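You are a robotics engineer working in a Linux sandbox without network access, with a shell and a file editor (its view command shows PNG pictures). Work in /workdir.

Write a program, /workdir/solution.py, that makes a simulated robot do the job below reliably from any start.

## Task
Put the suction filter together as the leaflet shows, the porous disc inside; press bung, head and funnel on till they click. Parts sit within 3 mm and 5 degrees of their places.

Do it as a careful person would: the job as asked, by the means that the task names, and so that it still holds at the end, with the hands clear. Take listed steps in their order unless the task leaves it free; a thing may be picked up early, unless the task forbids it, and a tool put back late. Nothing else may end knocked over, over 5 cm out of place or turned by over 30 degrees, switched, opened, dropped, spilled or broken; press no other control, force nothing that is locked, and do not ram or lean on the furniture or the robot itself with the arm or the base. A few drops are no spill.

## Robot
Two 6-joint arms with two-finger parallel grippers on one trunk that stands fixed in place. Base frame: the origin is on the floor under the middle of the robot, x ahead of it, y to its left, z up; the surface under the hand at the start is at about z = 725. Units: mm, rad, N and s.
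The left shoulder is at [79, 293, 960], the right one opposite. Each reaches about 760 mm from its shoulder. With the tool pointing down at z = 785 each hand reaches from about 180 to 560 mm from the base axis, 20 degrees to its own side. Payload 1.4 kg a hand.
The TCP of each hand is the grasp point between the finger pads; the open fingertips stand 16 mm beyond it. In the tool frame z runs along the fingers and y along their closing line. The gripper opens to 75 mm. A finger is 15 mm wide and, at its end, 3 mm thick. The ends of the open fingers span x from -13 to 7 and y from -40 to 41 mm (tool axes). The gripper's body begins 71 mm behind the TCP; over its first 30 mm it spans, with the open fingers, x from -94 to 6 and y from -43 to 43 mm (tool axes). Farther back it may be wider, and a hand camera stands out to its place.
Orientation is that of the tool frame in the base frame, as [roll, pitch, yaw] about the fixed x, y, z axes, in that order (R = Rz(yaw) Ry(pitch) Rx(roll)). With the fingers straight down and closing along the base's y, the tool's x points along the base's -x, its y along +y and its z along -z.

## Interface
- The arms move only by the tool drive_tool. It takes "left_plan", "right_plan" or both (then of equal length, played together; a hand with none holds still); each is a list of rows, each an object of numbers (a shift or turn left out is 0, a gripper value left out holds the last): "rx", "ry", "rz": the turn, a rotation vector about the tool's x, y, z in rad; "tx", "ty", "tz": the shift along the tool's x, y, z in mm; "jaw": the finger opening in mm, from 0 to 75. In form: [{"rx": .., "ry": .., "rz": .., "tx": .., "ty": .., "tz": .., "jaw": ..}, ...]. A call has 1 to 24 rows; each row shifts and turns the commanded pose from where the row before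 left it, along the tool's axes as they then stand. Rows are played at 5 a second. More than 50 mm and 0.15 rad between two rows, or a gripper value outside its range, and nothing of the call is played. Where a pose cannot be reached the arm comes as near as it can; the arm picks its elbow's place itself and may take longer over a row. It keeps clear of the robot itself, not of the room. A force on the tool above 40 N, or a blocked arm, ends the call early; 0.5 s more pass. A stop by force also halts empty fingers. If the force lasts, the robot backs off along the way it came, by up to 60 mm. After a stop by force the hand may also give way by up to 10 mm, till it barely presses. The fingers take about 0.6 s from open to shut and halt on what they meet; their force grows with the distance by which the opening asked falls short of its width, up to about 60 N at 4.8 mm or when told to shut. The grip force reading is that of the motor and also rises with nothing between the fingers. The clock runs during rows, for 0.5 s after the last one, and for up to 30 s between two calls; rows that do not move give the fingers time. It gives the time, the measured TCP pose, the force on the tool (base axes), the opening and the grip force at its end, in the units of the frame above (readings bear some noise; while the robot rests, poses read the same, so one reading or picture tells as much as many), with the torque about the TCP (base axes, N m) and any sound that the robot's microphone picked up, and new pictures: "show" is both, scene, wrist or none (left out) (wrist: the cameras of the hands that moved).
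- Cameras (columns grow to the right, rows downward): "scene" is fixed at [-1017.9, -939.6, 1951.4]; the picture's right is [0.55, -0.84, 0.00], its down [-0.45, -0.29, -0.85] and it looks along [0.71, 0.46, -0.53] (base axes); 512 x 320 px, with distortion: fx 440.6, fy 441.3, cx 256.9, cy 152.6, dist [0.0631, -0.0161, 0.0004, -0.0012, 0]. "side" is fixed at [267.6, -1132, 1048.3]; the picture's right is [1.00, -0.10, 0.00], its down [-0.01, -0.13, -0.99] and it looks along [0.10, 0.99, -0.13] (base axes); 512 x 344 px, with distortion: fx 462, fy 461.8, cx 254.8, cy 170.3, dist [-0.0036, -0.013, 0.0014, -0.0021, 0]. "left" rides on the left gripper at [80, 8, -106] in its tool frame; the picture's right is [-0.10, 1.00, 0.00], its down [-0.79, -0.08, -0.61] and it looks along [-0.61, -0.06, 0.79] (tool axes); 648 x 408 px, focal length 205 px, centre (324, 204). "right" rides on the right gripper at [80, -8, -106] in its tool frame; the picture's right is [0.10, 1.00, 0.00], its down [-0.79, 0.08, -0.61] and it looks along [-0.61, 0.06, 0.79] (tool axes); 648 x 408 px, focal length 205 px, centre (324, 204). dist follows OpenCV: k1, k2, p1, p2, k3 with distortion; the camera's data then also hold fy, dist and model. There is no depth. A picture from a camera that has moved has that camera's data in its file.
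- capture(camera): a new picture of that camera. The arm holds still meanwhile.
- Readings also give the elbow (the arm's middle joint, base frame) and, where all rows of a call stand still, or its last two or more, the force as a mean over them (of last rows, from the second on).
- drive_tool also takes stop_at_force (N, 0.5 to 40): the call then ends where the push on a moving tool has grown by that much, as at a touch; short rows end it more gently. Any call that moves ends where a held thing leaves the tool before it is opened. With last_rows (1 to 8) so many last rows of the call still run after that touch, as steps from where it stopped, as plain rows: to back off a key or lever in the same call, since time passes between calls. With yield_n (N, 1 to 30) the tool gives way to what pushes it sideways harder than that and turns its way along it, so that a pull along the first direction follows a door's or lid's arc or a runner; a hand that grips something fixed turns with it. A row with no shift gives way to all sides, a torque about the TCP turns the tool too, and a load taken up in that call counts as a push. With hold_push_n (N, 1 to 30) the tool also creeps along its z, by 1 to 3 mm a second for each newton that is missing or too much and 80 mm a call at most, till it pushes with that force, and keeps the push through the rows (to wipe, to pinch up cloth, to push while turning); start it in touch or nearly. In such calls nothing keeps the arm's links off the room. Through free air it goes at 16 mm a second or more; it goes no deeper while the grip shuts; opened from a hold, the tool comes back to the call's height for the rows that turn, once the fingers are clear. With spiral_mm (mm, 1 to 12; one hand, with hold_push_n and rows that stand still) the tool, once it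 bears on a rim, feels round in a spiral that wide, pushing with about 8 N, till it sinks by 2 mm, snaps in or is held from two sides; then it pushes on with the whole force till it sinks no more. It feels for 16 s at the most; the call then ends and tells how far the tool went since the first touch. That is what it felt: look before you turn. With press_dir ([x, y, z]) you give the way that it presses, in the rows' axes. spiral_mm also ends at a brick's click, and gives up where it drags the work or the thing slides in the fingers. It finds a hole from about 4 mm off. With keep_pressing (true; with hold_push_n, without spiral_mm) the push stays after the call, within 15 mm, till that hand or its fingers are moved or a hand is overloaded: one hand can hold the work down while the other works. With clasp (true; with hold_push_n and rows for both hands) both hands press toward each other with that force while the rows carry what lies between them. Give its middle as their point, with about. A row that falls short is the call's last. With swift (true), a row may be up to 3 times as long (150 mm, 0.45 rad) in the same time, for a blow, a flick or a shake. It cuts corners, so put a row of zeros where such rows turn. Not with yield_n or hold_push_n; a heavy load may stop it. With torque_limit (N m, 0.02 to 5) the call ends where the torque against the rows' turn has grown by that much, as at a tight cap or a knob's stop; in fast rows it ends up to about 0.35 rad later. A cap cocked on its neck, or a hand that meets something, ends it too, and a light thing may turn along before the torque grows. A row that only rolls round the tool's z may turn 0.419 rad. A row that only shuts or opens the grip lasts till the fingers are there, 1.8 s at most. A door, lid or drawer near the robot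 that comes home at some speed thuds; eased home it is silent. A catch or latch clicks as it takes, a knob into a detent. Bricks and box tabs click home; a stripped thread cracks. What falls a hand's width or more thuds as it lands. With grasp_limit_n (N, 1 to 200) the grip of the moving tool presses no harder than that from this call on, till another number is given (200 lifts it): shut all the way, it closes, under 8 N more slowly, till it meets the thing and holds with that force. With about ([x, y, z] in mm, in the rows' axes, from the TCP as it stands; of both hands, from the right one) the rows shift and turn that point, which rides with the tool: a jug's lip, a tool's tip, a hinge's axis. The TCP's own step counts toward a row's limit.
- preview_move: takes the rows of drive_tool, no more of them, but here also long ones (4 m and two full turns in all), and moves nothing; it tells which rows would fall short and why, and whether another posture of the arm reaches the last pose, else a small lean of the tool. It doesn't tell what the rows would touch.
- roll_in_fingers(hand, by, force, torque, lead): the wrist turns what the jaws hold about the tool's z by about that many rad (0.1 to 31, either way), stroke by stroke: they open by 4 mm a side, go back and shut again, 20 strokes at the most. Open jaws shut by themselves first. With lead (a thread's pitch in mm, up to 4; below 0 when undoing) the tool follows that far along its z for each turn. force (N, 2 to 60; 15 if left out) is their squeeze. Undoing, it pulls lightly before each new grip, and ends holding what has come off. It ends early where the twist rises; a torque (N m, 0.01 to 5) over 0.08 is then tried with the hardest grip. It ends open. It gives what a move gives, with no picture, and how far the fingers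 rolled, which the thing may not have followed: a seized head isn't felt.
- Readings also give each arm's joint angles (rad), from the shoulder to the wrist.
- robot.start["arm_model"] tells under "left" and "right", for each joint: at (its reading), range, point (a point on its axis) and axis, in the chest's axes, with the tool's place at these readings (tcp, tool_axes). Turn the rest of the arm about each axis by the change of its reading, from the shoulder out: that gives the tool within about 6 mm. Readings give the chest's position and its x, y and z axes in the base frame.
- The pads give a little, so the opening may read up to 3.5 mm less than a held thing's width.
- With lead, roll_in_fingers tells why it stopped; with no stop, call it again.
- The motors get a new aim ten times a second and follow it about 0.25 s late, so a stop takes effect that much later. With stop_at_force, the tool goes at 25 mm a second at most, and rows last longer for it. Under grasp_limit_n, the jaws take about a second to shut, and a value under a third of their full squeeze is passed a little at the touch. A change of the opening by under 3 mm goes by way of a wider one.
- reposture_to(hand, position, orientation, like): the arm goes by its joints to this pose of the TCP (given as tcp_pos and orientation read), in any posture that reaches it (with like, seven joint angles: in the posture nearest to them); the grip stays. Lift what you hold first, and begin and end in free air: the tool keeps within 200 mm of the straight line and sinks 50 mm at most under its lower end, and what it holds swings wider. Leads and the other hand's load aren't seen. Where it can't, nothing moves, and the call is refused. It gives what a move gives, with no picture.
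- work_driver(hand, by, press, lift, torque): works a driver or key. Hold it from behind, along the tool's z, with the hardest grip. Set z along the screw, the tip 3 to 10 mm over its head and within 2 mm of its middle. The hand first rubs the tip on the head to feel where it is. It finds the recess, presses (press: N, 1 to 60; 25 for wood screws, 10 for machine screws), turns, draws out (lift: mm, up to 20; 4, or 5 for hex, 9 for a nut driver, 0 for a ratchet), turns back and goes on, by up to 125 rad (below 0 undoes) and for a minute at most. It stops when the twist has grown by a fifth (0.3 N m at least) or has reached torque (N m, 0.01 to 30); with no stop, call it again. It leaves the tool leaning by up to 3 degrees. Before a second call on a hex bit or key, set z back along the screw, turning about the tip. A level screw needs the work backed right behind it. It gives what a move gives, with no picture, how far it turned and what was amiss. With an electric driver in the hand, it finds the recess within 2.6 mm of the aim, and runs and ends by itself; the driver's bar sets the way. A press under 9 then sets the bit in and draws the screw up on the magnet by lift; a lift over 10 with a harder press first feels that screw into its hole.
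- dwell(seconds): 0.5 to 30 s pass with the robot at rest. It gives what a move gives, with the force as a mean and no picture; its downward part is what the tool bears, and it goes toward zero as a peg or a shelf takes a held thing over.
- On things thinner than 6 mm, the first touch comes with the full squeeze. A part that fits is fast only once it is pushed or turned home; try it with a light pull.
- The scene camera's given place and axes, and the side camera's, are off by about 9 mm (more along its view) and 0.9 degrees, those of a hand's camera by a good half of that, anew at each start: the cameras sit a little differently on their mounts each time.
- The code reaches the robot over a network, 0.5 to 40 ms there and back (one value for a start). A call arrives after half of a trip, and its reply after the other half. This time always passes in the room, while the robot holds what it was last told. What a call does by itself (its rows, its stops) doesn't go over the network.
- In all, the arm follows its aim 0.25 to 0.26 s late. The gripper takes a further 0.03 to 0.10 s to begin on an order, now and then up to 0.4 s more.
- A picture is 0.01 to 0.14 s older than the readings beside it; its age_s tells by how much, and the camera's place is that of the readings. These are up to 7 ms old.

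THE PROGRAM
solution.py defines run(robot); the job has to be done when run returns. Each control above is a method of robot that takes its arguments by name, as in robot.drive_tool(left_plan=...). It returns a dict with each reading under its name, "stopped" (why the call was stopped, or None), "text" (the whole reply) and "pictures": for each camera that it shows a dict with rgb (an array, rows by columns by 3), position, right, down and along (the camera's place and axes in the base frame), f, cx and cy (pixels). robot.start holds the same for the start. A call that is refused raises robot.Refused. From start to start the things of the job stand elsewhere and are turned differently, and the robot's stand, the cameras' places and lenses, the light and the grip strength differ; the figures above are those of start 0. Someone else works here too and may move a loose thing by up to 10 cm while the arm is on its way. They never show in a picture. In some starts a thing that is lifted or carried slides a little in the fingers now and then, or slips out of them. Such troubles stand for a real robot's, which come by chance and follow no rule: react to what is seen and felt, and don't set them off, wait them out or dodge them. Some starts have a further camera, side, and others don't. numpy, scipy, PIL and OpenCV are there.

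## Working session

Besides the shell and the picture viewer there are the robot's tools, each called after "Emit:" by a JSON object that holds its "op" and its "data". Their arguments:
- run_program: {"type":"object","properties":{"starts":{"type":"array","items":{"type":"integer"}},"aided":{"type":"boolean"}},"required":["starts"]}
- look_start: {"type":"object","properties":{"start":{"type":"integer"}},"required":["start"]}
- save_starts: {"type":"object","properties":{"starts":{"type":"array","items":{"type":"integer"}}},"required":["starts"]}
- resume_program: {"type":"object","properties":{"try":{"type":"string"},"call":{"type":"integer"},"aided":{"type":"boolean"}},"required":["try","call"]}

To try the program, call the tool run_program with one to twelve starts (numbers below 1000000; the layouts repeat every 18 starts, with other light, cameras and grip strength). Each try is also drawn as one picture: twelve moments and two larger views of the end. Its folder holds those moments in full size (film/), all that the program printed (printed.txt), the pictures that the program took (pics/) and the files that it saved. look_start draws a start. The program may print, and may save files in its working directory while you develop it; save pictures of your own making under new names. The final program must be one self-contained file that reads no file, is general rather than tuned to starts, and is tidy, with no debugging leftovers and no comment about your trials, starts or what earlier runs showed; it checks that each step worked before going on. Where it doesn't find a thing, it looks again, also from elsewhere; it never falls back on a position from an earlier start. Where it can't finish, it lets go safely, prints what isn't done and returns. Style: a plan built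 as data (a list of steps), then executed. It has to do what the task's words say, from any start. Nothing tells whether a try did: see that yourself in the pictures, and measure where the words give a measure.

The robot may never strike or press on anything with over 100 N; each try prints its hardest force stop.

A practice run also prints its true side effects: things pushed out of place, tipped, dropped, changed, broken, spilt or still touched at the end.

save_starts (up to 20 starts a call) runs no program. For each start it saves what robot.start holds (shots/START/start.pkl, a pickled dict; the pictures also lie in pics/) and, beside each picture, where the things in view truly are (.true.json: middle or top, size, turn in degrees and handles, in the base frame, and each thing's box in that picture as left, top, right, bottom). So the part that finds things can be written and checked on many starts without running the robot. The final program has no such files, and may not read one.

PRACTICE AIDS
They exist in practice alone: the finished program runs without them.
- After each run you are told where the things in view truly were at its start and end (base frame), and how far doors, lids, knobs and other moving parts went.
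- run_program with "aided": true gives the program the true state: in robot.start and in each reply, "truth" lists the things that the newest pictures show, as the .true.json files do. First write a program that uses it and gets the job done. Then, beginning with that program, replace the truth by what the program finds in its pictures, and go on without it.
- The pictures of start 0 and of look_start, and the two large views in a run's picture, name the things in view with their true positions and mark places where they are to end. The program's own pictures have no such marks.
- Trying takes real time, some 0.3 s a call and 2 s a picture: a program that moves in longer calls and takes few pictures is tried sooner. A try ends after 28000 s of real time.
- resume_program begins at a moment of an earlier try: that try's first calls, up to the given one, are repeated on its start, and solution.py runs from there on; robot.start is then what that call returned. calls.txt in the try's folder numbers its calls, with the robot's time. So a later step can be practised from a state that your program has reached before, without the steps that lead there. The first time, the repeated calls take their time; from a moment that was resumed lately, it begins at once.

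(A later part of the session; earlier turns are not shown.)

View /workdir/runs/017_start16/film.png

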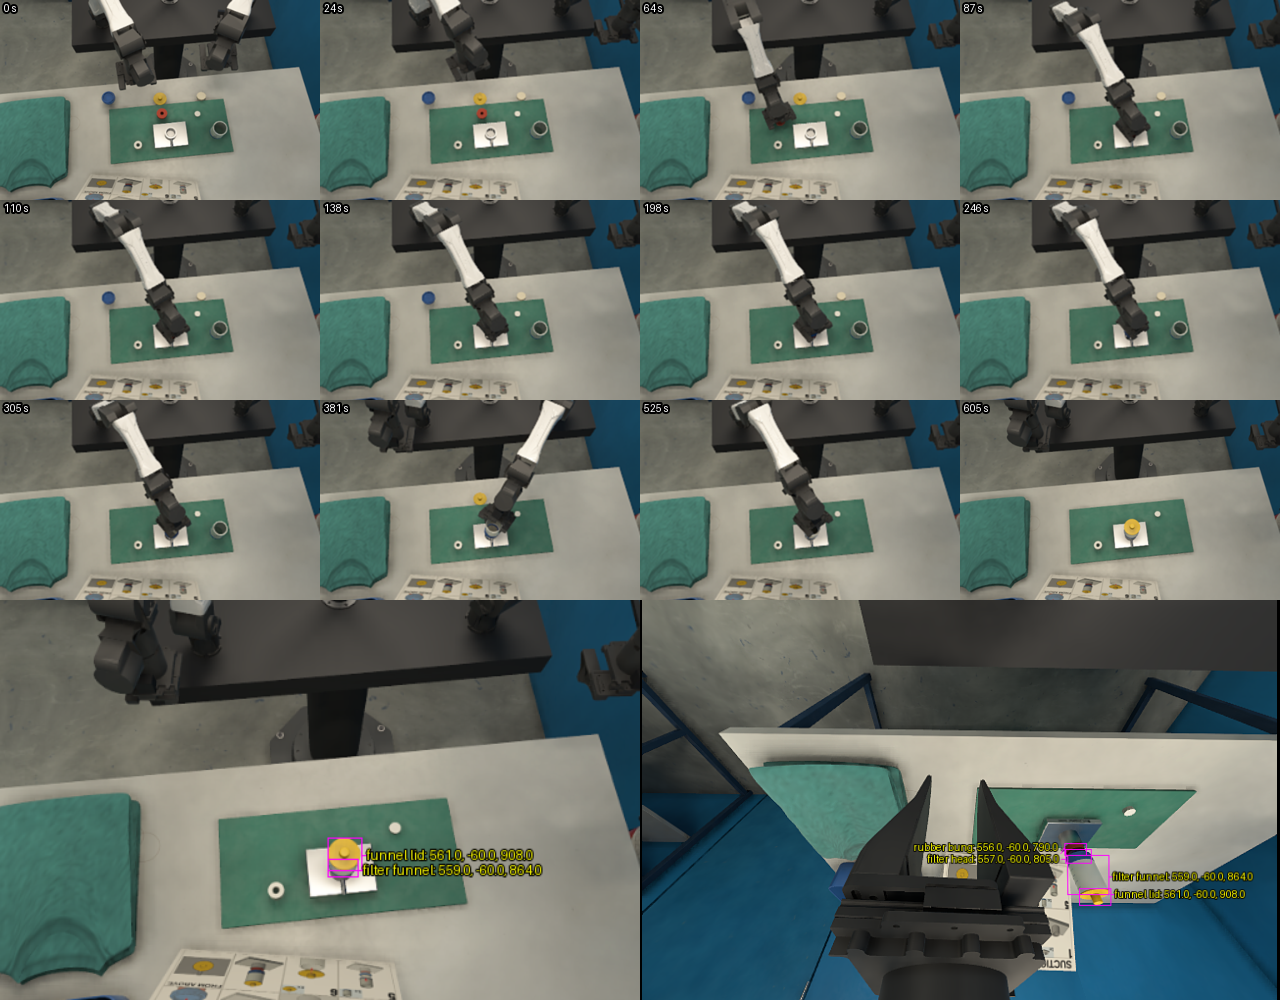

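```bash
cd /workdir && ls && wc -l src/*.py && cat src/g_steps.py
```

```text
dev
mont.py
pics
runs
shots
solution.py
src
start0
v
  253 src/a_geometry.py
  394 src/b_vision.py
  139 src/c_parts.py
  184 src/d_arm.py
  183 src/e_bench.py
  123 src/f_grasps.py
  322 src/g_steps.py
 1598 total
# ------------------------------------------------------------------------------------------------- steps

TOUCH, PRESS, FIRM_PRESS = 4.0, 12.0, 24.0
EMPTY_JAW = 6.0


def survey(bench, foot):
    """Finds the board, on which the foot is fixed, and calibrates both hands on it."""
    views = {arm: [arm.snapshot()] for arm in bench.arms}
    board = find_board([view for taken in views.values() for view in taken])
    for number, (x, y, z, heading, lean) in enumerate(LOOKOUTS):
        if number >= 2 and board is not None:
            break
        for arm in bench.arms:
            place = (x, arm.side * y + (0 if board is None else origin_of(board)[1]), z)
            for other in bench.arms:
                if other is not arm:
                    other.travel([frame(pointing_down(0, 5 * DEG), np.multiply(REST, [1, other.side, 1]))])
            arm.travel([arm.raised(frame(pointing_down(-arm.side * heading * DEG, lean * DEG), place), 0)])
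            arm.play([{"jaw": WIDE_OPEN}] * 2, show="wrist")
            views[arm].append(arm.snapshot())
        board = find_board([view for taken in views.values() for view in taken[-2:]])
    if board is None:
        raise Setback("the board is nowhere to be seen")

    bench.board = board
    for arm, taken in views.items():
        arm.mount = fit_mount(taken, arm.nominal_mount)
        arm.calibration.base = inverse(board)
        for view in reversed(taken):
            arm.learn(view)
        if not arm.calibration.sightings:
            raise Setback(f"the {arm.name} camera can't make out the board's outline")
        for view in taken:
            arm.place(view)
            debug(arm.name, view.sighting is not None, change_between(arm.calibration.true_pose(view.read), view.tool) / np.r_[[DEG] * 3, 1, 1, 1])
        bench.views += taken
    bench.fitted.append(foot)


def refit(bench, part, views):
    """Measures anew where a loose part lies; one that stands on level ground is known to be upright."""
    others = bench.things(part)
    pose = fit_shape(part.shape, bench.poses[part], views, others, shift=(5, 5, 1), tilt=6 * DEG, reach=4)
    upright = part.shape.resting(part.shape.middle(pose), UP)
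    if angle_between(axis_of(pose), UP) < 5 * DEG and abs(origin_of(pose - upright)[2]) < 3:
        pose = fit_shape(part.shape, upright, views, others, shift=(3, 3, 0.1), tilt=0.05 * DEG, reach=2)
    score = support(part.shape, pose, views[-1:], others)[0]
    debug_truth(f"refit {score:.2f}", part, pose)
    debug_draw("refit", views[-1], [(part.shape, pose)])
    if score < DOUBTFUL:
        bench.forget(part)
        raise Setback(f"the {part.name} is not where it was")
    before = bench.poses[part]
    bench.poses[part] = frame(swing(axis_of(before), axis_of(pose)) @ axes_of(before), origin_of(pose))


def follow_held(bench, arm):
    """Looks, and measures how the part sits in the fingers, where it may have slid."""
    part, view = arm.held, bench.look(arm)
    if arm.jaw < EMPTY_JAW:
        raise Setback(f"the {part.name} has slipped out of the fingers")
    in_hand = [copy(view)]
    in_hand[0].camera = arm.mount
    down = unit(-UP @ axes_of(arm.pose) * [1, 0, 1])
    slides = np.mgrid[-4:29:2, -6:7:2].reshape(2, -1).T @ [down, np.cross(down, [0, 1, 0])]
    best = fit_shape(part.shape, arm.hold, in_hand, shift=1.0, tilt=3 * DEG, reach=3)
    best_score = support(part.shape, best, in_hand)[0] + 0.04
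    for swivel in (0, 12, -12, 25, -25, 45, -45):
        guess = frame(turn([0, swivel * DEG, 0]), PAD) @ shifted(arm.hold, -PAD)
        guess = shifted(guess, slides[support(part.shape, guess, in_hand, shifts=slides, slack=1.5).argmax()])
        hold = fit_shape(part.shape, guess, in_hand, shift=(4, 1.5, 4), tilt=8 * DEG, reach=4)
        score = support(part.shape, hold, in_hand)[0]
        if score > best_score:
            best, best_score = hold, score + 0.04
        if best_score > SURE:
            break
    debug("held", round(best_score - 0.04, 2), change_between(arm.hold, best) / np.r_[[DEG] * 3, 1, 1, 1], arm.jaw)
    if best_score < DOUBTFUL:
        raise Setback(f"it can't be seen how the {part.name} sits in the fingers")
    arm.hold = best
    debug_truth("held", part, arm.load)
    return view


def take(bench, part, move):
    """Comes down on a part, looking again and again, grips it and lifts it."""
    arm, grasp, known = move.arm, inverse(bench.poses[part]) @ move.tool, len(bench.poses)
    views = []

    def aim_anew(view):
        if len(bench.poses) < known:
            raise Setback("something has been moved")
        views.append(view)
        refit(bench, part, views[-2:])
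        return bench.poses[part] @ grasp

    tool = aim_anew(bench.look_from(arm, arm.raised(lifted(move.tool, HOVER), OVER_ALL)))
    arm.open(move.jaw)
    bench.go(arm, lifted(tool, HOVER))
    for height in (20, 6):
        arm.approach(lifted(tool, height), 2.0)
        tool = aim_anew(bench.look(arm))
    arm.approach(tool, 1.0)
    arm.play([{"jaw": 0.0}], grasp_limit_n=50 if part.clicks else 25)
    debug("gripped", arm.jaw, move.width, arm.reply[arm.name + "_grip_force"], arm.force)
    if abs(arm.jaw - move.width + 2) > 5:
        bench.failed_tools.append((arm, tool))
        raise Setback(f"the fingers did not close on the {part.name}")
    arm.held, arm.hold = part, inverse(arm.pose) @ bench.poses.pop(part)
    arm.glide(lifted(tool, 20))
    follow_held(bench, arm)


def tool_for(arm, pose):
    """The tool pose, turned least from the present one, that brings the held part to that pose."""
    return frame(swing(axis_of(arm.load), axis_of(pose)) @ axes_of(arm.load), origin_of(pose)) @ inverse(arm.hold)


def holding_stance(bench, arm, pose, height):
    """The cost, and the best tool pose, for lowering the held part from that height into a pose."""
    for spare in (6, 12):
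        (cost,), (tool,) = stances(bench, arm, arm.held, shifted(pose, spare * UP), inverse(arm.hold)[None],
                                   np.array([arm.gap]), height - spare)
        if np.isfinite(cost):
            break
    return cost + spare, shifted(tool, (height - spare) * UP)


def bring(bench, arm, pose, height):
    cost, tool = holding_stance(bench, arm, pose, height)
    if not np.isfinite(cost):
        raise Setback(f"the {arm.held.name} can't be put there as it is held")
    bench.go(arm, tool)


def push_down(bench, arm, home, start, end, force):
    """Lowers the tool from one height over a pose to another, but only till a click or till it bears with
    that force. Gives the height that it has got to, and leaves it barely pressing."""
    clicks, idle = bench.clicks, np.clip(arm.force[2], -2, 2)
    height = start
    while height > end:
        height = max(height - (5 if 8 < height < start - 7 else 2), end)
        arm.glide(shifted(home, height * UP))
        lag = origin_of(arm.pose - home)[2] - height
        debug("  push", round(height, 1), origin_of(arm.pose - home), arm.force, arm.reply[arm.name + "_ft_torque"])
        if bench.clicks > clicks or arm.force[2] - idle + lag > 1.7 * force:
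            break
    reached = origin_of(arm.pose - home)[2] + 0.13 * (arm.force[2] - idle)
    if reached - height > 2:
        arm.glide(shifted(home, (reached - 1) * UP))
    debug("pushed", round(reached, 1), "eased", arm.force, bench.sounds)
    return reached


def let_go(bench, arm):
    bench.poses[arm.held], arm.held = arm.load, None
    arm.open(arm.gap)
    arm.glide(arm.raised(lifted(arm.pose, 35), 0))


def set_down(bench, arm, stop=None):
    """Puts the held part down in that pose or else, of the free places, in the one that suits its hold."""
    if stop is None:
        stop = min(stops_for(bench, arm.held), key=lambda pose: holding_stance(bench, arm, pose, 25)[0])
    bring(bench, arm, stop, 25)
    follow_held(bench, arm)
    home = tool_for(arm, stop)
    arm.approach(shifted(home, 7 * UP), 2.0)
    push_down(bench, arm, home, 7, -3, TOUCH)
    let_go(bench, arm)


def sight_fitted(bench, part, view, others=()):
    """Measures where, close to its place, a fitted part stands as this view has it."""
    guess = shifted(part.place, origin_of(bench.poses[part] - part.place) * UP * (not has_clicked(bench, part)))
    bench.poses[part] = fit_shape(part.shape, guess, [view], [*bench.things(part), *others],
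                                  shift=(1, 1, 0.01 if part is FOOT else 0.5), tilt=0.005 * DEG, reach=3)
    debug_truth("base", part, bench.poses[part])
    debug_draw("base", view, [*others, (part.shape, bench.poses[part])])


def insert(bench, arm):
    """Lines the held part up over its place and lowers it in; where it lands on the rim, tries close by."""
    part = arm.held
    bring(bench, arm, bench.seat_of(part), part.entry + 22)
    gaps = (10, 3, 1.5)
    for offset in np.vstack([np.zeros((2, 3)), 1.3 * tilted(90, 4), 2.5 * tilted(90, 6)]):
        for gap in gaps:
            view = follow_held(bench, arm)
            sight_fitted(bench, part.base, view, [(part.shape, arm.load)])
            home = tool_for(arm, shifted(bench.seat_of(part), offset))
            arm.approach(shifted(home, (part.entry + gap) * UP), 0.4 + gap / 8, origin_of(arm.hold))
        height = push_down(bench, arm, home, part.entry + gap, -14, PRESS if part.clicks else TOUCH)
        if height < part.entry - 2.2:
            return
        gaps = (1.5,)
        arm.glide(shifted(home, (part.entry + 8) * UP))
    raise Setback(f"the {part.name} does not go in")


def is_inserted(bench, part):
    """Whether a part sits in its place; one that clicks may still lack the push home."""
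    pose, seat = bench.poses[part], bench.seat_of(part)
    miss = part.shape.middle(pose) - part.shape.middle(seat)
    return (norm(miss[:2]) < 3 and -3 < miss[2] < (part.entry - 2.5 if part.clicks else 2.5)
            and angle_between(axis_of(pose), UP) < (6 if part.clicks else 4) * DEG)


def fit_part(bench, part):
    """Takes a part and puts it into its place, or else down where it can be taken in a better way."""
    bench.find_all(part)
    if not is_inserted(bench, part):
        move = choose_move(bench, part)
        take(bench, part, move)
        if move.stop is not None:
            set_down(bench, move.arm, move.stop)
            return
        clicks = bench.clicks
        insert(bench, move.arm)
        let_go(bench, move.arm)
        bench.forget(part)
        views, others = [bench.look(move.arm)], bench.things()
        pose, score = best_fit(part, guesses_on_seat(part, bench.seat_of(part), views, others), views, others)
        debug_truth(f"placed {score:.2f} {part.shape.middle(pose) - part.shape.middle(bench.seat_of(part))}", part, pose)
        debug_draw("placed", views[0], [(part.shape, pose), (part.base.shape, bench.poses[part.base])])
        clicked = part.clicks and bench.clicks > clicks
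        bench.poses[part] = bench.seat_of(part) if clicked else pose
        if not (clicked or score > DOUBTFUL and is_inserted(bench, part)):
            del bench.poses[part]
            raise Setback(f"the {part.name} does not sit right")
    bench.poses[part] = frame(origin=origin_of(bench.poses[part]))
    bench.fitted.append(part)


def press_home(bench, part):
    """Presses with both fingertips on the top of what has been put together, till it clicks."""
    top = bench.fitted[-1]
    arm, tool, jaw = choose_press(bench, top)
    touch = inverse(bench.poses[top]) @ tool
    bench.go(arm, shifted(tool, 25 * UP))
    arm.open(jaw)
    for gap in (10, 4):
        sight_fitted(bench, top, bench.look(arm))
        tool = bench.poses[top] @ touch
        arm.approach(shifted(tool, gap * UP), 1.0)
    push_down(bench, arm, tool, gap, -top.entry - 20, FIRM_PRESS)
    arm.glide(shifted(tool, 25 * UP))
    if not has_clicked(bench, part):
        raise Setback(f"the {part.name} has not clicked")
    bench.poses[top] = top.place


def clear_hands(bench, _=None):
    for arm in bench.arms:
        bench.park(arm)


def recover(bench):
    """Leaves both hands empty: puts down what is still held, and forgets where a lost part was seen."""
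    for arm in bench.arms:
        if arm.held:
            arm.play([STILL] * 3)
            if arm.jaw > EMPTY_JAW:
                set_down(bench, arm)
            arm.held, bench.views = None, []
        arm.open(arm.gap)


# -------------------------------------------------------------------------------------------------- plan

def is_fitted(bench, part):
    return part in bench.fitted


def has_clicked(bench, part):
    return bench.clicks >= sum(each.clicks for each in bench.fitted[:bench.fitted.index(part) + 1])


def hands_are_clear(bench, _):
    return all(bench.is_parked(arm) for arm in bench.arms)


@dataclass(frozen=True)
class Step:
    aim: str
    action: Callable
    is_done: Callable
    part: Part = None
    attempts: int = 14


PLAN = [
    Step("find the foot", survey, is_fitted, FOOT, 3),
    Step("put the bung into the foot", fit_part, is_fitted, BUNG),
    Step("press the bung on till it clicks", press_home, has_clicked, BUNG, 4),
    Step("put the head into the bung", fit_part, is_fitted, HEAD),
    Step("press the head on till it clicks", press_home, has_clicked, HEAD, 4),
    Step("lay the disc into the head", fit_part, is_fitted, DISC),
    Step("put the funnel on the head", fit_part, is_fitted, FUNNEL),
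    Step("press the funnel on till it clicks", press_home, has_clicked, FUNNEL, 4),
    Step("put the lid on the funnel", fit_part, is_fitted, LID),
    Step("take the hands away", clear_hands, hands_are_clear, attempts=3),
]


def run(robot):
    """Works at the first step of the plan that isn't done, till all are or one has used up its attempts."""
    bench, tries = Bench(robot), Counter()
    while step := next((step for step in PLAN if not step.is_done(bench, step.part)), None):
        tries[step] += 1
        giving_up = tries[step] > step.attempts
        debug("STEP", step.aim, tries[step])
        try:
            recover(bench)
            (clear_hands if giving_up else step.action)(bench, step.part)
        except Setback as setback:
            print(f"Could not {step.aim} this time: {setback}.")
        if giving_up:
            print("Not done: " + "; ".join(later.aim for later in PLAN[PLAN.index(step):-1]) + ".")
            return
    print("The suction filter is put together.")
```

```bash
cd /workdir && cat src/c_parts.py src/d_arm.py
```

```text
# ------------------------------------------------------------------------------------------------- parts

@dataclass(eq=False)
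class Part:
    """A part of the filter; heights are measured from its lower end."""
    name: str
    shape: Shape
    base: "Part" = None      # the part that it goes on
    seat: float = 0          # the height of its place on that part
    entry: float = 0         # how far the two overlap
    clicks: bool = False
    colour: int = STEEL      # the colour by which it is found
    mark: float = 0          # the height of the bulk of that colour
    grips: tuple = ()        # (radius, height of the fingertips) for fitting it, the best first
    waist: tuple = ()        # (radius, height) where it can be held from any side
    top: tuple = ()          # (radius, height) where fingertips can press on it
    rests: tuple = ()        # the tilts, in degrees, at which it can lie when not upright

    @property
    def place(self):
        """Its pose in the finished filter."""
        return shifted(self.base.place, self.seat * UP) if self.base else frame(origin=FOOT_AT)


FOOT = Part("foot", Shape((16.4, 15, STEEL), (24, 15), (24, 58), (17.8, 58), (16.4, 56)))
BUNG = Part("bung", Shape((6.2, 0, RED), (14.2, 0), (16, 1.8), (16, 16), (22, 16), (22, 29), (7.7, 29), (6.2, 27.4)),
            base=FOOT, seat=42, entry=16, clicks=True, colour=RED, mark=20,
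            grips=((22, 12), (22, 18)), waist=(22, 22), top=(14, 29), rests=(68, 90, 180))
HEAD = Part("head", Shape((0, 0, BLUE), (4.2, 0), (5.5, 1.4), (5.5, 28), (12, 28), (28, 40), (28, 50), (23.7, 50),
                          (23.7, 55.8), (20.5, 55.8), (20.5, 50), (0, 50)),
            base=BUNG, seat=1.4, entry=27.6, clicks=True, colour=BLUE, mark=48,
            grips=((28, 25), (28, 34)), waist=(28, 45), top=(12, 50), rests=(61, 180))
DISC = Part("disc", Shape((0, 0, CREAM), (19, 0), (20, 1), (20, 11.2), (0, 11.2)),
            base=HEAD, seat=50, entry=6, colour=CREAM, mark=9,
            grips=((20, 3.5), (20, 6)), waist=(20, 6), top=(12, 11.2))
FUNNEL = Part("funnel", Shape((24.2, 0, WHITE), (28.1, 0, NAVY), (28.1, 10.5, WHITE), (28.1, 75), (24.2, 75)),
              base=HEAD, seat=50, entry=6, clicks=True, colour=NAVY, mark=5,
              grips=((28, 40), (28, 54)), waist=(28, 37), top=(26, 75), rests=(90, 180))
LID = Part("lid", Shape((0, 0, YELLOW), (21.5, 0), (23, 1.5), (23, 8.4), (29, 8.4), (29, 11.2), (8.7, 11.2),
                        (8.7, 27.8), (0, 27.8)),
           base=FUNNEL, seat=67, entry=8, colour=YELLOW, mark=12,
           grips=((8.7, 13.5),), waist=(29, 10), top=(4, 27.8), rests=(140, 180))
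PARTS = (BUNG, LID, HEAD, FUNNEL, DISC)


def post(radius, height):
    return Shape((0, 0, WHITE), (radius, 0), (radius, height), (0, height))


# The two rests that are fixed to the board, and the foot's nozzle.
FIXTURES = [(post(13, 12), frame(origin=(-55, 125, BOARD_TOP))), (post(17, 28), frame(origin=(55, -135, BOARD_TOP))),
            (post(7, 32), frame(turn([0, np.pi / 2, 0]), FOOT_AT + [23, 0, 30]))]

SEARCH_GRID = np.mgrid[-300:241:5.0, -420:421:5.0, 0:1][..., 0].transpose(1, 2, 0)
SURE, DOUBTFUL = 0.58, 0.3


def tilted(tilt, count):
    """So many axes with that tilt (degrees), evenly spread around the vertical."""
    headings = np.linspace(0, 2 * np.pi, count if 0 < tilt < 180 else 1, endpoint=False)
    return turn(headings[:, None] * UP) @ turn([0, tilt * DEG, 0]) @ UP


ABOUT_UPRIGHT = np.vstack([UP, tilted(14, 4)])


def best_views(views, place, count):
    """The views that show a place and its surroundings best."""
    around = place + 20 * np.vstack([np.eye(3), -np.eye(3)])
    merits = [view.shows(around).mean() / norm(origin_of(view.camera) - place) for view in views]
    return [views[index] for index in np.argsort(merits)[::-1][:count] if merits[index] > 0]


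def colour_spots(part, views, height, others):
    """Places at that height over the ground where the views agree on the part's colour, the likeliest first."""
    grid = SEARCH_GRID + (ground_height(SEARCH_GRID) + height)[..., None] * UP
    votes, voters = 0, 1
    for view in views:
        colour, shown = view.colours[part.colour], view.shows(grid)
        if part.colour == NAVY:
            colour = colour * (cv2.dilate(cv2.erode(colour, np.ones((11, 11))), np.ones((21, 21))) < 0.2)
        votes += np.sqrt(cv2.GaussianBlur(sample(colour, view.project(grid)) ** 2 * shown, (0, 0), 2.5))
        voters += cv2.GaussianBlur(1.0 * shown, (0, 0), 2.5)
    votes = votes / voters
    for shape, pose in others:
        votes[shape.distance(pose, grid) < 8] = 0
    spots = []
    while len(spots) < 5 and votes.max() > 0.03:
        spots.append(grid.reshape(-1, 3)[votes.argmax()])
        votes[(norm(grid - spots[-1]) < 45) | (votes < 0.3 * votes.max())] = 0
    return spots


def guesses_at(part, spot, axes, views, others):
    """For each axis, the resting pose near the spot that the views bear out best, with its support."""
    reach = 32 if part is FUNNEL else 16
    offsets = np.mgrid[-reach:reach + 1:4, -reach:reach + 1:4, 0:1].reshape(3, -1).T
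    for axis in axes:
        poses = part.shape.resting(spot + offsets + axis * (part.shape.height / 2 - part.mark), axis)
        middle = poses[len(poses) // 2]
        scores = support(part.shape, middle, views, others, origin_of(poses) - origin_of(middle), slack=2.5)
        yield scores.max(), poses[scores.argmax()]


def guesses_on_ground(part, tilt, views, others):
    axes = tilted(tilt, 16) if tilt else ABOUT_UPRIGHT
    height = origin_of(part.shape.resting(SEARCH_GRID[0, 0], axes[0]))[2] + part.mark * axes[0, 2]
    for spot in colour_spots(part, views, height, others):
        yield from guesses_at(part, spot, axes, best_views(views, spot, 3), others)


def guesses_on_seat(part, seat, views, others):
    """Poses in which the part sits in its place, or has stuck on the way there, with their support."""
    shifts = np.mgrid[-8:9:4, -8:9:4, 0:part.entry + 4:4].reshape(3, -1).T
    near = best_views(views, part.shape.middle(seat), 3)
    for pose in frame(swing(UP, ABOUT_UPRIGHT), origin_of(seat)):
        scores = support(part.shape, pose, near, others, shifts, slack=2.5)
        yield scores.max(), shifted(pose, shifts[scores.argmax()])


def best_fit(part, guesses, views, others):
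    """Fits the likeliest of the guesses to the views; gives the best pose and its support."""
    best = (None, -1.0)
    for _, guess in sorted(guesses, key=lambda each: -each[0])[:3]:
        near = best_views(views, part.shape.middle(guess), 4)
        pose = fit_shape(part.shape, guess, near, others, shift=(10, 10, 2))
        score = support(part.shape, pose, near, others)[0]
        debug("  ", part.name, round(_, 2), part.shape.middle(pose), axis_of(pose), round(score, 2))
        if score > best[1]:
            best = (pose, score)
    return best


def detect(part, views, others, seat=None):
    """Searches the views for a part, on the ground and on its seat; gives the best pose and its support."""
    families = [guesses_on_ground(part, tilt, views, others) for tilt in (0,) + part.rests]
    if seat is not None:
        families.append(guesses_on_seat(part, seat, views, others))
    return max((best_fit(part, guesses, views, others) for guesses in families), key=lambda each: each[1])
# -------------------------------------------------------------------------------------------------- arms

STILL = {"tx": 0.0}
ROW_KEYS = ("rx", "ry", "rz", "tx", "ty", "tz")

PAD = np.array([-1.5, 0.0, 10.0])
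FINGERTIP = np.array([[5.3, 0.0, 17.5], [-7.3, 0.0, 16.5]])
OVER_ALL = 115.0
HOVER = 45.0


def hand_bulk(jaw, side):
    """Balls (x, y, z, radius) in tool axes that stand for the hand; far from the fingertips they have a margin."""
    balls = []
    for z in (16, 10, 3, -4, -12, -22, -32, -42, -52, -62):
        far, thickness = np.interp(z, [-62, -41, 16], [-90, -55, -7.3]), np.interp(z, [-52, -12, 16], [25, 7.5, 3])
        balls += [(x, sign * (jaw / 2 + y), z, 0.08 * (16 - z)) for sign in (-1, 1) for y in (0, thickness)
                  for x in np.linspace(5.3, far, 2 + int(-far / 20))]
    balls += [(x, y, -88, 25) for x in (-78, -44, -10) for y in (-30, 0, 30)]
    balls += [(-44, 0, -130, 42), (-44, 0, -170, 45), (90, 9 * side, -120, 22), (92, 9 * side, -150, 18),
              (45, 5 * side, -150, 25)]
    return np.array(balls, float)


def camera_pose(picture):
    axes = np.array([picture["right"], picture["down"], picture["along"]]).T
    return frame(turn(rotvec_of(axes)), picture["position"])


def rows_through(poses, pace):
    """Rows that lead evenly through the poses, with at most pace mm, or a like turn, in each."""
    poses = np.array(poses)
    legs = change_between(poses[:-1], poses[1:])
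    marks = np.r_[0, np.cumsum(np.maximum(norm(legs[:, 3:]), 280 * norm(legs[:, :3])) + 1e-6)]
    places = np.interp(np.linspace(0, marks[-1], int(np.ceil(marks[-1] / pace)) + 1), marks, np.arange(len(marks)))
    leg = np.minimum(places.astype(int), len(legs) - 1)
    stops = nudged(poses[leg], legs[leg] * (places - leg)[:, None])
    steps = change_between(frame(), inverse(stops[:-1]) @ stops[1:])
    return [dict(zip(ROW_KEYS, step.tolist())) for step in steps]


class Arm:
    """Moves one hand, and looks through its camera, in the board's frame."""

    def __init__(self, robot, name, sounds):
        self.robot, self.name, self.sounds = robot, name, sounds
        self.side = 1 if name == "left" else -1
        self.chain = Chain(robot.start["arm_model"][name], robot.start["chest position"])
        self.calibration = Calibration(self.chain)
        self.note(robot.start)
        self.mount = self.nominal_mount = inverse(self.read) @ camera_pose(robot.start["pictures"][name])
        self.aim = self.read          # the pose that the motors were last told
        self.lead = np.zeros(3)       # how far that has to lie beyond a goal, for the joints' friction
        self.trim = frame()           # what the last picture adds to the calibration
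        self.gap = WIDE_OPEN          # how far the fingers have room to open
        self.held = self.hold = None  # the part in the fingers, and its pose in the tool's frame

    def note(self, reply):
        self.reply = reply
        axes = Rotation.from_euler("xyz", reply[f"{self.name}_orientation"]).as_matrix()
        self.read = frame(axes, reply[f"{self.name}_tcp_pos"])
        self.jaw = reply[f"{self.name}_grip_width"]
        self.force = np.array(reply.get(f"{self.name}_mean force", reply[f"{self.name}_wrist_force"]))
        self.sounds += re.findall("snap|click|pop", str(reply.get("heard")))

    @property
    def pose(self):
        return self.calibration.true_pose(self.read) @ self.trim

    @property
    def load(self):
        """The pose of the held part."""
        return self.pose @ self.hold

    def bulk(self, tools, joints, jaw):
        """Centres and radii of balls that stand for the hand, wrist and forearm at these tool poses and joints."""
        hand, (_, _, elbow, wrist, motor, _) = hand_bulk(jaw, self.side), self.chain.points
        links = self.chain.links(joints)
        stand = tools @ inverse(links[5] @ self.chain.tool)
        centres = [carry(tools, hand[:, :3]), carry(stand @ links[2], np.linspace(elbow, wrist, 5)[1:]),
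                   carry(stand @ links[3], np.array([motor, motor + 30 * self.chain.axes[4]]))]
        return np.concatenate(centres, -2), np.r_[hand[:, 3], [45] * 6]

    def raised(self, pose, height, inward=0.0):
        """The tool pose lifted to at least that height and, by a share, toward the middle of the board;
        where the arm can't reach that, the tool leans outward."""
        x, _, z = origin_of(pose)
        pose = shifted(pose, [-inward * x, 0, max(height - z, 0)])
        outward = unit((origin_of(pose) - carry(self.calibration.base, self.chain.points[:1])[0]) * [1, 1, 0])
        options = frame(turn(np.arange(0, 61, 3)[:, None] * DEG * np.cross(outward, UP)) @ axes_of(pose),
                        origin_of(pose))
        return options[np.argmax(self.chain.solve(self.calibration.read_pose(options))[1] > 0.05)]

    def play(self, rows, **options):
        for first in range(0, len(rows), 24):
            self.note(self.robot.drive_tool(**{f"{self.name}_plan": rows[first:first + 24]}, **options))
            if self.reply["stopped"] or "out of reach" in self.reply["text"]:
                self.aim = self.read
                raise Setback(f"the {self.name} arm was stopped ({self.reply['stopped'] or 'out of reach'})")

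    def open(self, gap):
        self.gap = gap
        if abs(self.jaw - gap) > 1:
            self.play([{"jaw": float(min(self.jaw + 7, gap))}, {"jaw": float(gap)}])

    def reaches(self, reads):
        """Whether the robot says that it can go through these read poses."""
        rows = rows_through([self.aim, *reads], 20)
        if len(rows) > 24:
            rows = rows_through([self.aim, *reads], 20 * len(rows) / 23.5)
        try:
            return "fall short" not in self.robot.preview_move(**{f"{self.name}_plan": rows})["text"]
        except self.robot.Refused:
            return False

    def steer(self, *legs):
        """Leads the commanded pose along legs, each (read poses, pace), and lets the arm come to rest."""
        rows = []
        for reads, pace in legs:
            rows += rows_through([self.aim, *reads], pace)
            self.aim = reads[-1]
        self.play(rows + [STILL] * 2)

    def travel(self, reads):
        """A long move through free air."""
        self.lead = np.zeros(3)
        self.steer((reads, 20 if self.held else 35))
        if norm(origin_of(self.aim) - origin_of(self.read)) > 9:
            debug("rebased", origin_of(self.aim) - origin_of(self.read), self.force)
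            self.aim = self.read

    def read_for(self, pose):
        read = self.calibration.read_pose(pose @ inverse(self.trim))
        if self.chain.solve(read)[1] < 0.01:
            raise Setback(f"the {self.name} arm does not reach far enough")
        return read

    def glide(self, pose, descent=0.0):
        """A short and slow move, which may end with a descent of that length."""
        aim = shifted(self.read_for(pose), self.lead)
        above = shifted(aim, descent * UP)
        pace = np.clip(norm(origin_of(above) - origin_of(self.aim)) / 4, 2, 8)
        self.steer(([above], pace), ([aim], 1.5))

    def approach(self, pose, tolerance, point=PAD):
        """Glides to a pose, and makes up for what the soft joints leave that point of the tool off its place.

        It always arrives from above, so that the joints' friction acts the same way each time."""
        for correction in range(4):
            self.glide(pose, 3)
            miss = (carry(self.read_for(pose), point[None]) - carry(self.read, point[None]))[0]
            debug("   miss", miss, self.lead, self.force)
            if self.force[2] > 9:
                raise Setback(f"the {self.name} hand has met something")
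            if norm(miss * [1, 1, 0.5]) < tolerance or correction == 3:
                return
            self.lead = np.clip(self.lead + 0.7 * miss, -6, 6)

    def snapshot(self):
        """The view that came with the last reply, its camera placed as the robot reads it."""
        picture = self.reply["pictures"][self.name]
        read = frame(axes_of(camera_pose(picture) @ inverse(self.nominal_mount)), origin_of(self.read))
        view = View(picture, read, self.jaw, self.side)
        view.camera = read @ self.nominal_mount
        return view

    def learn(self, view):
        """Places a view's camera by the board's outline, and improves the calibration with it."""
        view.set_mount(self.mount)
        view.sighting = sight_board(view, *self.calibration.predict(view.read, self.mount))
        if view.sighting:
            self.calibration.learn(view.read, self.mount, view.sighting)
        self.place(view)
        return view

    def place(self, view):
        view.camera = blend_sighting(self.calibration.true_pose(view.read) @ self.mount, Calibration.JITTER,
                                     view.sighting)

    def look(self):
        self.play([STILL] * 2, show="wrist")
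        view = self.learn(self.snapshot())
        self.trim = inverse(self.calibration.true_pose(self.read)) @ view.tool
        return view
```

```bash
cd /workdir && cat src/e_bench.py src/f_grasps.py
```

```text
# ------------------------------------------------------------------------------------------------- bench

LEAFLET_FRONT = 160.0
LEAFLET_SLOPE = 0.45
SHELF = (np.array([0.0, 0.0, 845.0]), np.array([157.0, 600.0, 45.0]))

# Tool poses for looking over the table: x in the base frame, y outward from the board's middle, z, and the
# heading (toward the middle) and lean in degrees.
LOOKOUTS = ((320, 280, 940, 5, 0), (340, 90, 950, 15, 12), (420, 200, 930, 20, 15), (270, 150, 940, 50, -5),
            (380, 350, 930, 60, 5), (300, 200, 950, -35, 5))
REST = (260, 400, 980)


class Bench:
    """The arms, and what is known of the things before them."""

    def __init__(self, robot):
        self.sounds = []
        self.arms = [Arm(robot, name, self.sounds) for name in ("left", "right")]
        self.board = frame(origin=(450, 0, TABLE_Z))
        self.poses = {FOOT: FOOT.place}
        self.fitted = []
        self.views = []
        self.failed_tools = []

    @property
    def clicks(self):
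        """How many joints have been heard to click home, and not to pop apart again."""
        return len(self.sounds) - 2 * self.sounds.count("pop")

    def things(self, *without):
        return FIXTURES + [(part.shape, pose) for part, pose in self.poses.items() if part not in without]

    def seat_of(self, part):
        return self.poses[part.base] @ frame(origin=part.seat * UP)

    def distance(self, points, *without):
        """How far points are from the table, the things on it, the robot's shelf and the room round the board."""
        front = max(LEAFLET_FRONT, *(part.shape.middle(pose)[0] + part.shape.radius + 3
                                     for part, pose in self.poses.items()))
        x, y, z = np.moveaxis(points, -1, 0)
        gaps = np.min([z, box_distance(points, 0, np.r_[BOARD_HALF, BOARD_TOP]),
                       box_distance(points, FOOT_AT * [1, 1, 0], np.r_[FOOT_HALF, FOOT_TOP]),
                       box_distance(carry(self.board, points), *SHELF),
                       np.maximum(0.9 * (front + LEAFLET_SLOPE * z - x), z - 275),
                       np.maximum(y + 400, z - 50)], 0)
        for shape, pose in self.things(*without):
            near = norm(points - shape.middle(pose)) < 125
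            gaps[near] = np.minimum(gaps[near], shape.distance(pose, points[near]))
        return gaps

    def clearance(self, arm, tools, joints, jaw, *without):
        """How much room an arm, and what it holds, has in each of these poses."""
        points, radii = arm.bulk(tools, joints, jaw)
        return (self.distance(points, *without) - radii).min(-1)

    def route(self, arm, goal, floor):
        """Read poses that lead clear of everything to the goal, as low as may be but crossing above the floor."""
        best, best_room = None, -12.0
        jaw = arm.jaw
        for height in floor + np.arange(0, 261, 20):
            for inward in (0, 0.5):
                vias = [arm.pose, arm.raised(arm.pose, height, inward), arm.raised(goal, height, inward), goal]
                corners, slack = arm.chain.solve(arm.calibration.read_pose(np.array(vias)))
                if slack[1:].min() < 0.02:
                    continue
                joints = np.vstack([np.linspace(start, end, 2 + int(abs(end - start).max() / 0.03))
                                    for start, end in zip(corners, corners[1:])])
                reads = arm.chain.forward(joints)
                tools = arm.calibration.true_pose(reads)
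                room = self.clearance(arm, tools, joints, jaw, arm.held)
                if arm.held:
                    load = carry(tools @ arm.hold, arm.held.shape.rims[::5])
                    room = np.minimum(room, self.distance(load, arm.held).min(-1))
                wanted = np.min([room[end] - 2 + 0.15 * norm(origin_of(tools) - origin_of(tools[end]))
                                 for end in (0, -1)], 0)
                spare = (room - np.minimum(wanted, 20)).min()
                if spare >= 0 and arm.reaches(reads):
                    debug("route", arm.name, height, inward, room.min().round(1), len(reads))
                    return reads
                if best_room < spare < 0 and room.min() > min(room[0], room[-1], 7) - 2:
                    best, best_room = reads, spare
        debug("tight route", arm.name, best_room)
        if best is None or not arm.reaches(best):
            raise Setback(f"the {arm.name} arm has no clear way")
        return best

    def go(self, arm, goal, floor=0.0):
        """Takes an arm to a tool pose, having sent the other one out of its way."""
        for other in self.arms:
            if other is not arm:
                self.park(other)
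        arm.travel(self.route(arm, goal, floor))

    def rest_of(self, arm):
        return inverse(self.board) @ frame(pointing_down(0, 5 * DEG), np.multiply(REST, [1, arm.side, 1]))

    def is_parked(self, arm):
        return norm(origin_of(arm.pose) - origin_of(self.rest_of(arm))) < 40

    def park(self, arm):
        if not self.is_parked(arm):
            arm.travel(self.route(arm, self.rest_of(arm), OVER_ALL))

    def lookouts(self):
        for x, y, z, heading, lean in LOOKOUTS:
            for arm in self.arms:
                place = (x, origin_of(self.board)[1] + arm.side * y, z)
                pose = inverse(self.board) @ frame(pointing_down(-arm.side * heading * DEG, lean * DEG), place)
                yield arm, arm.raised(pose, 0)

    def look(self, arm):
        """Takes a view, and forgets the loose parts that it shows to be gone from their places."""
        view = arm.look()
        for part in PARTS:
            if part in self.poses and part not in self.fitted and not arm.held and self.is_gone(part, view):
                print(f"The {part.name} is no longer where it was.")
                self.forget(part)
        self.views = self.views[-9:] + [view]
        return view

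    def look_from(self, arm, pose):
        self.go(arm, pose, OVER_ALL)
        arm.open(WIDE_OPEN)
        return self.look(arm)

    def is_gone(self, part, view):
        pose = self.poses[part]
        if norm(origin_of(pose) - origin_of(view.camera)) > 420 or not view.shows(part.shape.middle(pose)):
            return False
        shifts = np.mgrid[-3:4:3, -3:4:3, 0:1].reshape(3, -1).T
        found, possible = Outline(view, part.shape, pose, self.things(part)).support(shifts, 2.0)
        debug("  check", part.name, round(found.max() / max(possible, 0.01), 2), round(possible, 2))
        return possible > 0.4 and found.max() < 0.3 * possible

    def forget(self, part):
        self.poses.pop(part, None)
        self.views = []

    def recognise(self):
        """Looks for the missing parts in the recent views; gives the places of the doubtful finds."""
        doubts = []
        for part in PARTS:
            if part not in self.poses and self.views:
                seat = self.seat_of(part) if part.base in self.fitted else None
                pose, score = detect(part, self.views, self.things(), seat)
                debug("detected", part.name, round(score, 2))
                if score > SURE:
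                    self.poses[part] = pose
                    debug_truth("found", part, pose)
                elif score > DOUBTFUL:
                    doubts.append(part.shape.middle(pose))
        return doubts

    def look_at(self, place):
        """Looks down at a place from close by, with the nearer arm."""
        waists = carry(inverse(self.board), np.array([arm.chain.points[0] for arm in self.arms]))
        nearer = norm(waists - place).argmin()
        arm, outward = self.arms[nearer], unit((place - waists[nearer]) * [1, 1, 0])
        distance = norm((place - waists[nearer])[:2])
        spot = place * [1, 1, 0] + outward * (np.clip(distance - 40, 230, 470) - distance)
        spot[2] = 230 if norm((spot - FOOT_AT)[:2]) < 170 and FUNNEL in self.fitted else 150
        self.look_from(arm, arm.raised(frame(pointing_down(np.arctan2(outward[1], outward[0]), 0), spot), 0))

    def find_all(self, needed):
        """Looks round till the places of all parts are known, or at least that of the needed one."""
        lookouts, visited = self.lookouts(), []
        while True:
            doubts = [place for place in self.recognise() if all(norm(place - other) > 40 for other in visited)]
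            if all(part in self.poses for part in PARTS):
                return
            try:
                if doubts and len(visited) < 6:
                    visited.append(doubts[0])
                    self.look_at(doubts[0])
                else:
                    self.look_from(*next(lookouts))
            except Setback as setback:
                print(f"Looking from elsewhere, as {setback}.")
            except StopIteration:
                if needed in self.poses:
                    return
                raise Setback(f"the {needed.name} is nowhere to be seen") from None
# ------------------------------------------------------------------------------------------------ grasps

SPINS = frame(turn(np.arange(0, 360, 10)[:, None] * DEG * UP))
REGRASP_COST = 7.0


@dataclass
class Move:
    """A part is taken by this arm, in this tool pose, and put down in this pose, or fitted if there is none."""
    arm: Arm
    tool: np.ndarray
    width: float
    jaw: float
    stop: np.ndarray = None


def lifted(tools, height):
    """Tool poses moved up as steeply as the open fingers can slide past a thing between them."""
    closing = tools[..., :3, 1]
    return shifted(tools, height * unit(UP - closing * closing[..., 2:]))


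def from_above(lean, height, centre):
    """The tool pose with that lean (degrees), its fingertips at that height and a point of it on the z axis."""
    axes = pointing_down(0, lean * DEG)
    return frame(axes, (height - ((FINGERTIP - centre) @ axes[2]).min()) * UP - axes @ centre)


def grasps_of(part):
    """Tool poses in the part's frame, the widths held, and how ill each suits the fitting of the part."""
    grasps = [(from_above(lean, height, PAD), 2 * radius, 1.5 * rank + ((lean - 12) / 16) ** 2)
              for rank, (radius, height) in enumerate(part.grips) for lean in range(-30, 61, 5)]
    radius, height = part.waist
    for axes in pointing_down(0, np.arange(-180, 180, 7.5) * DEG):
        grasps.append((frame(axes, height * UP - axes @ PAD), 2 * radius, np.inf))
    return [np.array(column) for column in zip(*grasps)]


def stances(bench, arm, part, pose, grasps, jaws, rise=HOVER):
    """For each grasp of the part in that pose: the cost, and the tool pose, of the best way round its axis."""
    tools = pose @ SPINS[:, None] @ grasps
    steepness = angle_between(axis_of(tools), -UP)
    costs = np.where((steepness < 68 * DEG) & (abs(tools[..., 2, 1]) < 0.45), steepness ** 2, np.inf)
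    for height in (rise, 0, 14):
        live = np.nonzero(np.isfinite(costs))
        if not len(live[0]):
            break
        poses = lifted(tools[live], height)
        joints, slack = arm.chain.solve(arm.calibration.read_pose(poses))
        room = np.zeros(len(poses))
        for jaw in np.unique(jaws):
            chosen = (slack > 0.07) & (jaws[live[1]] == jaw)
            if chosen.any():
                room[chosen] = bench.clearance(arm, poses[chosen], joints[chosen], jaw, part)
        strain = 0.15 / np.maximum(slack, 0.07) + 0.1 * joints[:, 5] ** 2
        costs[live] += np.where(room > 2.5, strain + 8 / np.maximum(room, 2.5), np.inf)
    for failed_arm, failed in bench.failed_tools:
        miss = change_between(failed, tools)
        costs += 3.0 * (failed_arm is arm) * (norm(miss[..., :3]) < 12 * DEG) * (norm(miss[..., 3:]) < 25)
    return costs.min(0), tools[costs.argmin(0), np.arange(len(grasps))]


def seat_stances(bench, arm, part, grasps, jaws):
    above = shifted(bench.seat_of(part), 6 * UP)
    return stances(bench, arm, part, above, grasps, jaws, rise=max(part.entry + 12, 25))


def stops_for(bench, part):
    """Poses in which the part may be put down, on level ground with room around it."""
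    spots = SEARCH_GRID[::3, ::3].reshape(-1, 3)
    around = spots[:, None] + 32 * tilted(90, 8)
    spots = spots[np.ptp(ground_height(around), axis=1) == 0]
    room = np.min([shape.distance(pose, spots + 25 * UP) for shape, pose in bench.things(part)], 0)
    room = np.minimum(room, box_distance(spots[:, :2], FOOT_AT[:2], FOOT_HALF) + 15)
    merit = np.minimum(room, 90) - norm((carry(bench.board, spots) - [370, 0, 0]) * [0.35, 0.15, 0])
    merit[room < 55] = -np.inf
    stops = []
    for _ in range(3):
        spot = spots[merit.argmax()]
        stops += [part.shape.resting(spot, axis) for tilt in (0,) + part.rests if tilt <= 90
                  for axis in tilted(tilt, 6)]
        merit[norm(spots - spot) < 130] = -np.inf
    return stops


def choose_move(bench, part):
    """The best way to take the part, and where to put it down if it can't be fitted as it is then held."""
    grasps, widths, unfitness = grasps_of(part)
    for play in (18, 8):
        jaws = np.minimum(widths + play, WIDE_OPEN)
        taking, tools = map(np.array, zip(*(stances(bench, arm, part, bench.poses[part], grasps, jaws)
                                            for arm in bench.arms)))
        fitting = unfitness + [seat_stances(bench, arm, part, grasps, jaws)[0] for arm in bench.arms]
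        stops, onward = [None], fitting[None]
        if (taking + fitting).min() > taking.min() + fitting.min() + REGRASP_COST:
            stops += stops_for(bench, part)
            handling = np.array([[stances(bench, arm, part, stop, grasps, jaws)[0] + 1 - stop[2, 2]
                                  for arm in bench.arms] for stop in stops[1:]]) / 2
            for _ in range(3):
                lying = (handling + onward.min(0)).min((1, 2), keepdims=True)
                onward = np.vstack([fitting[None], handling + lying + REGRASP_COST])
        total = taking + onward.min(0)
        side, grasp = np.unravel_index(total.argmin(), total.shape)
        debug("move", part.name, side, "lean", np.round(np.arctan2(grasps[grasp, 0, 2], -grasps[grasp, 2, 2]) / DEG), "grasp", grasp, "costs", taking[side, grasp].round(1), fitting[side, grasp].round(1), total.min().round(1), "direct", (taking + fitting).min(1))
        if np.isfinite(total.min()):
            return Move(bench.arms[side], tools[side, grasp], widths[grasp], jaws[grasp],
                        stops[onward[:, side, grasp].argmin()])
    raise Setback(f"no hand can get at the {part.name}")


def choose_press(bench, part):
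    """The best arm and tool pose, and the opening, with which to set both fingertips on top of a fitted part."""
    radius, height = part.top
    leans = np.arange(0, 51, 5)
    touches = np.array([from_above(lean, height, FINGERTIP[0] if lean else PAD) for lean in leans])
    jaws = np.full(len(leans), 2 * radius - 3)
    costs, tools = map(np.array, zip(*(stances(bench, arm, part, bench.poses[part], touches, jaws, 25)
                                       for arm in bench.arms)))
    costs += ((leans - 10) / 12) ** 2 + [[norm(origin_of(arm.pose) - FOOT_AT) / 200] for arm in bench.arms]
    if not np.isfinite(costs.min()):
        raise Setback(f"no hand can press on the {part.name}")
    side, lean = np.unravel_index(costs.argmin(), costs.shape)
    return bench.arms[side], tools[side, lean], jaws[lean]
```

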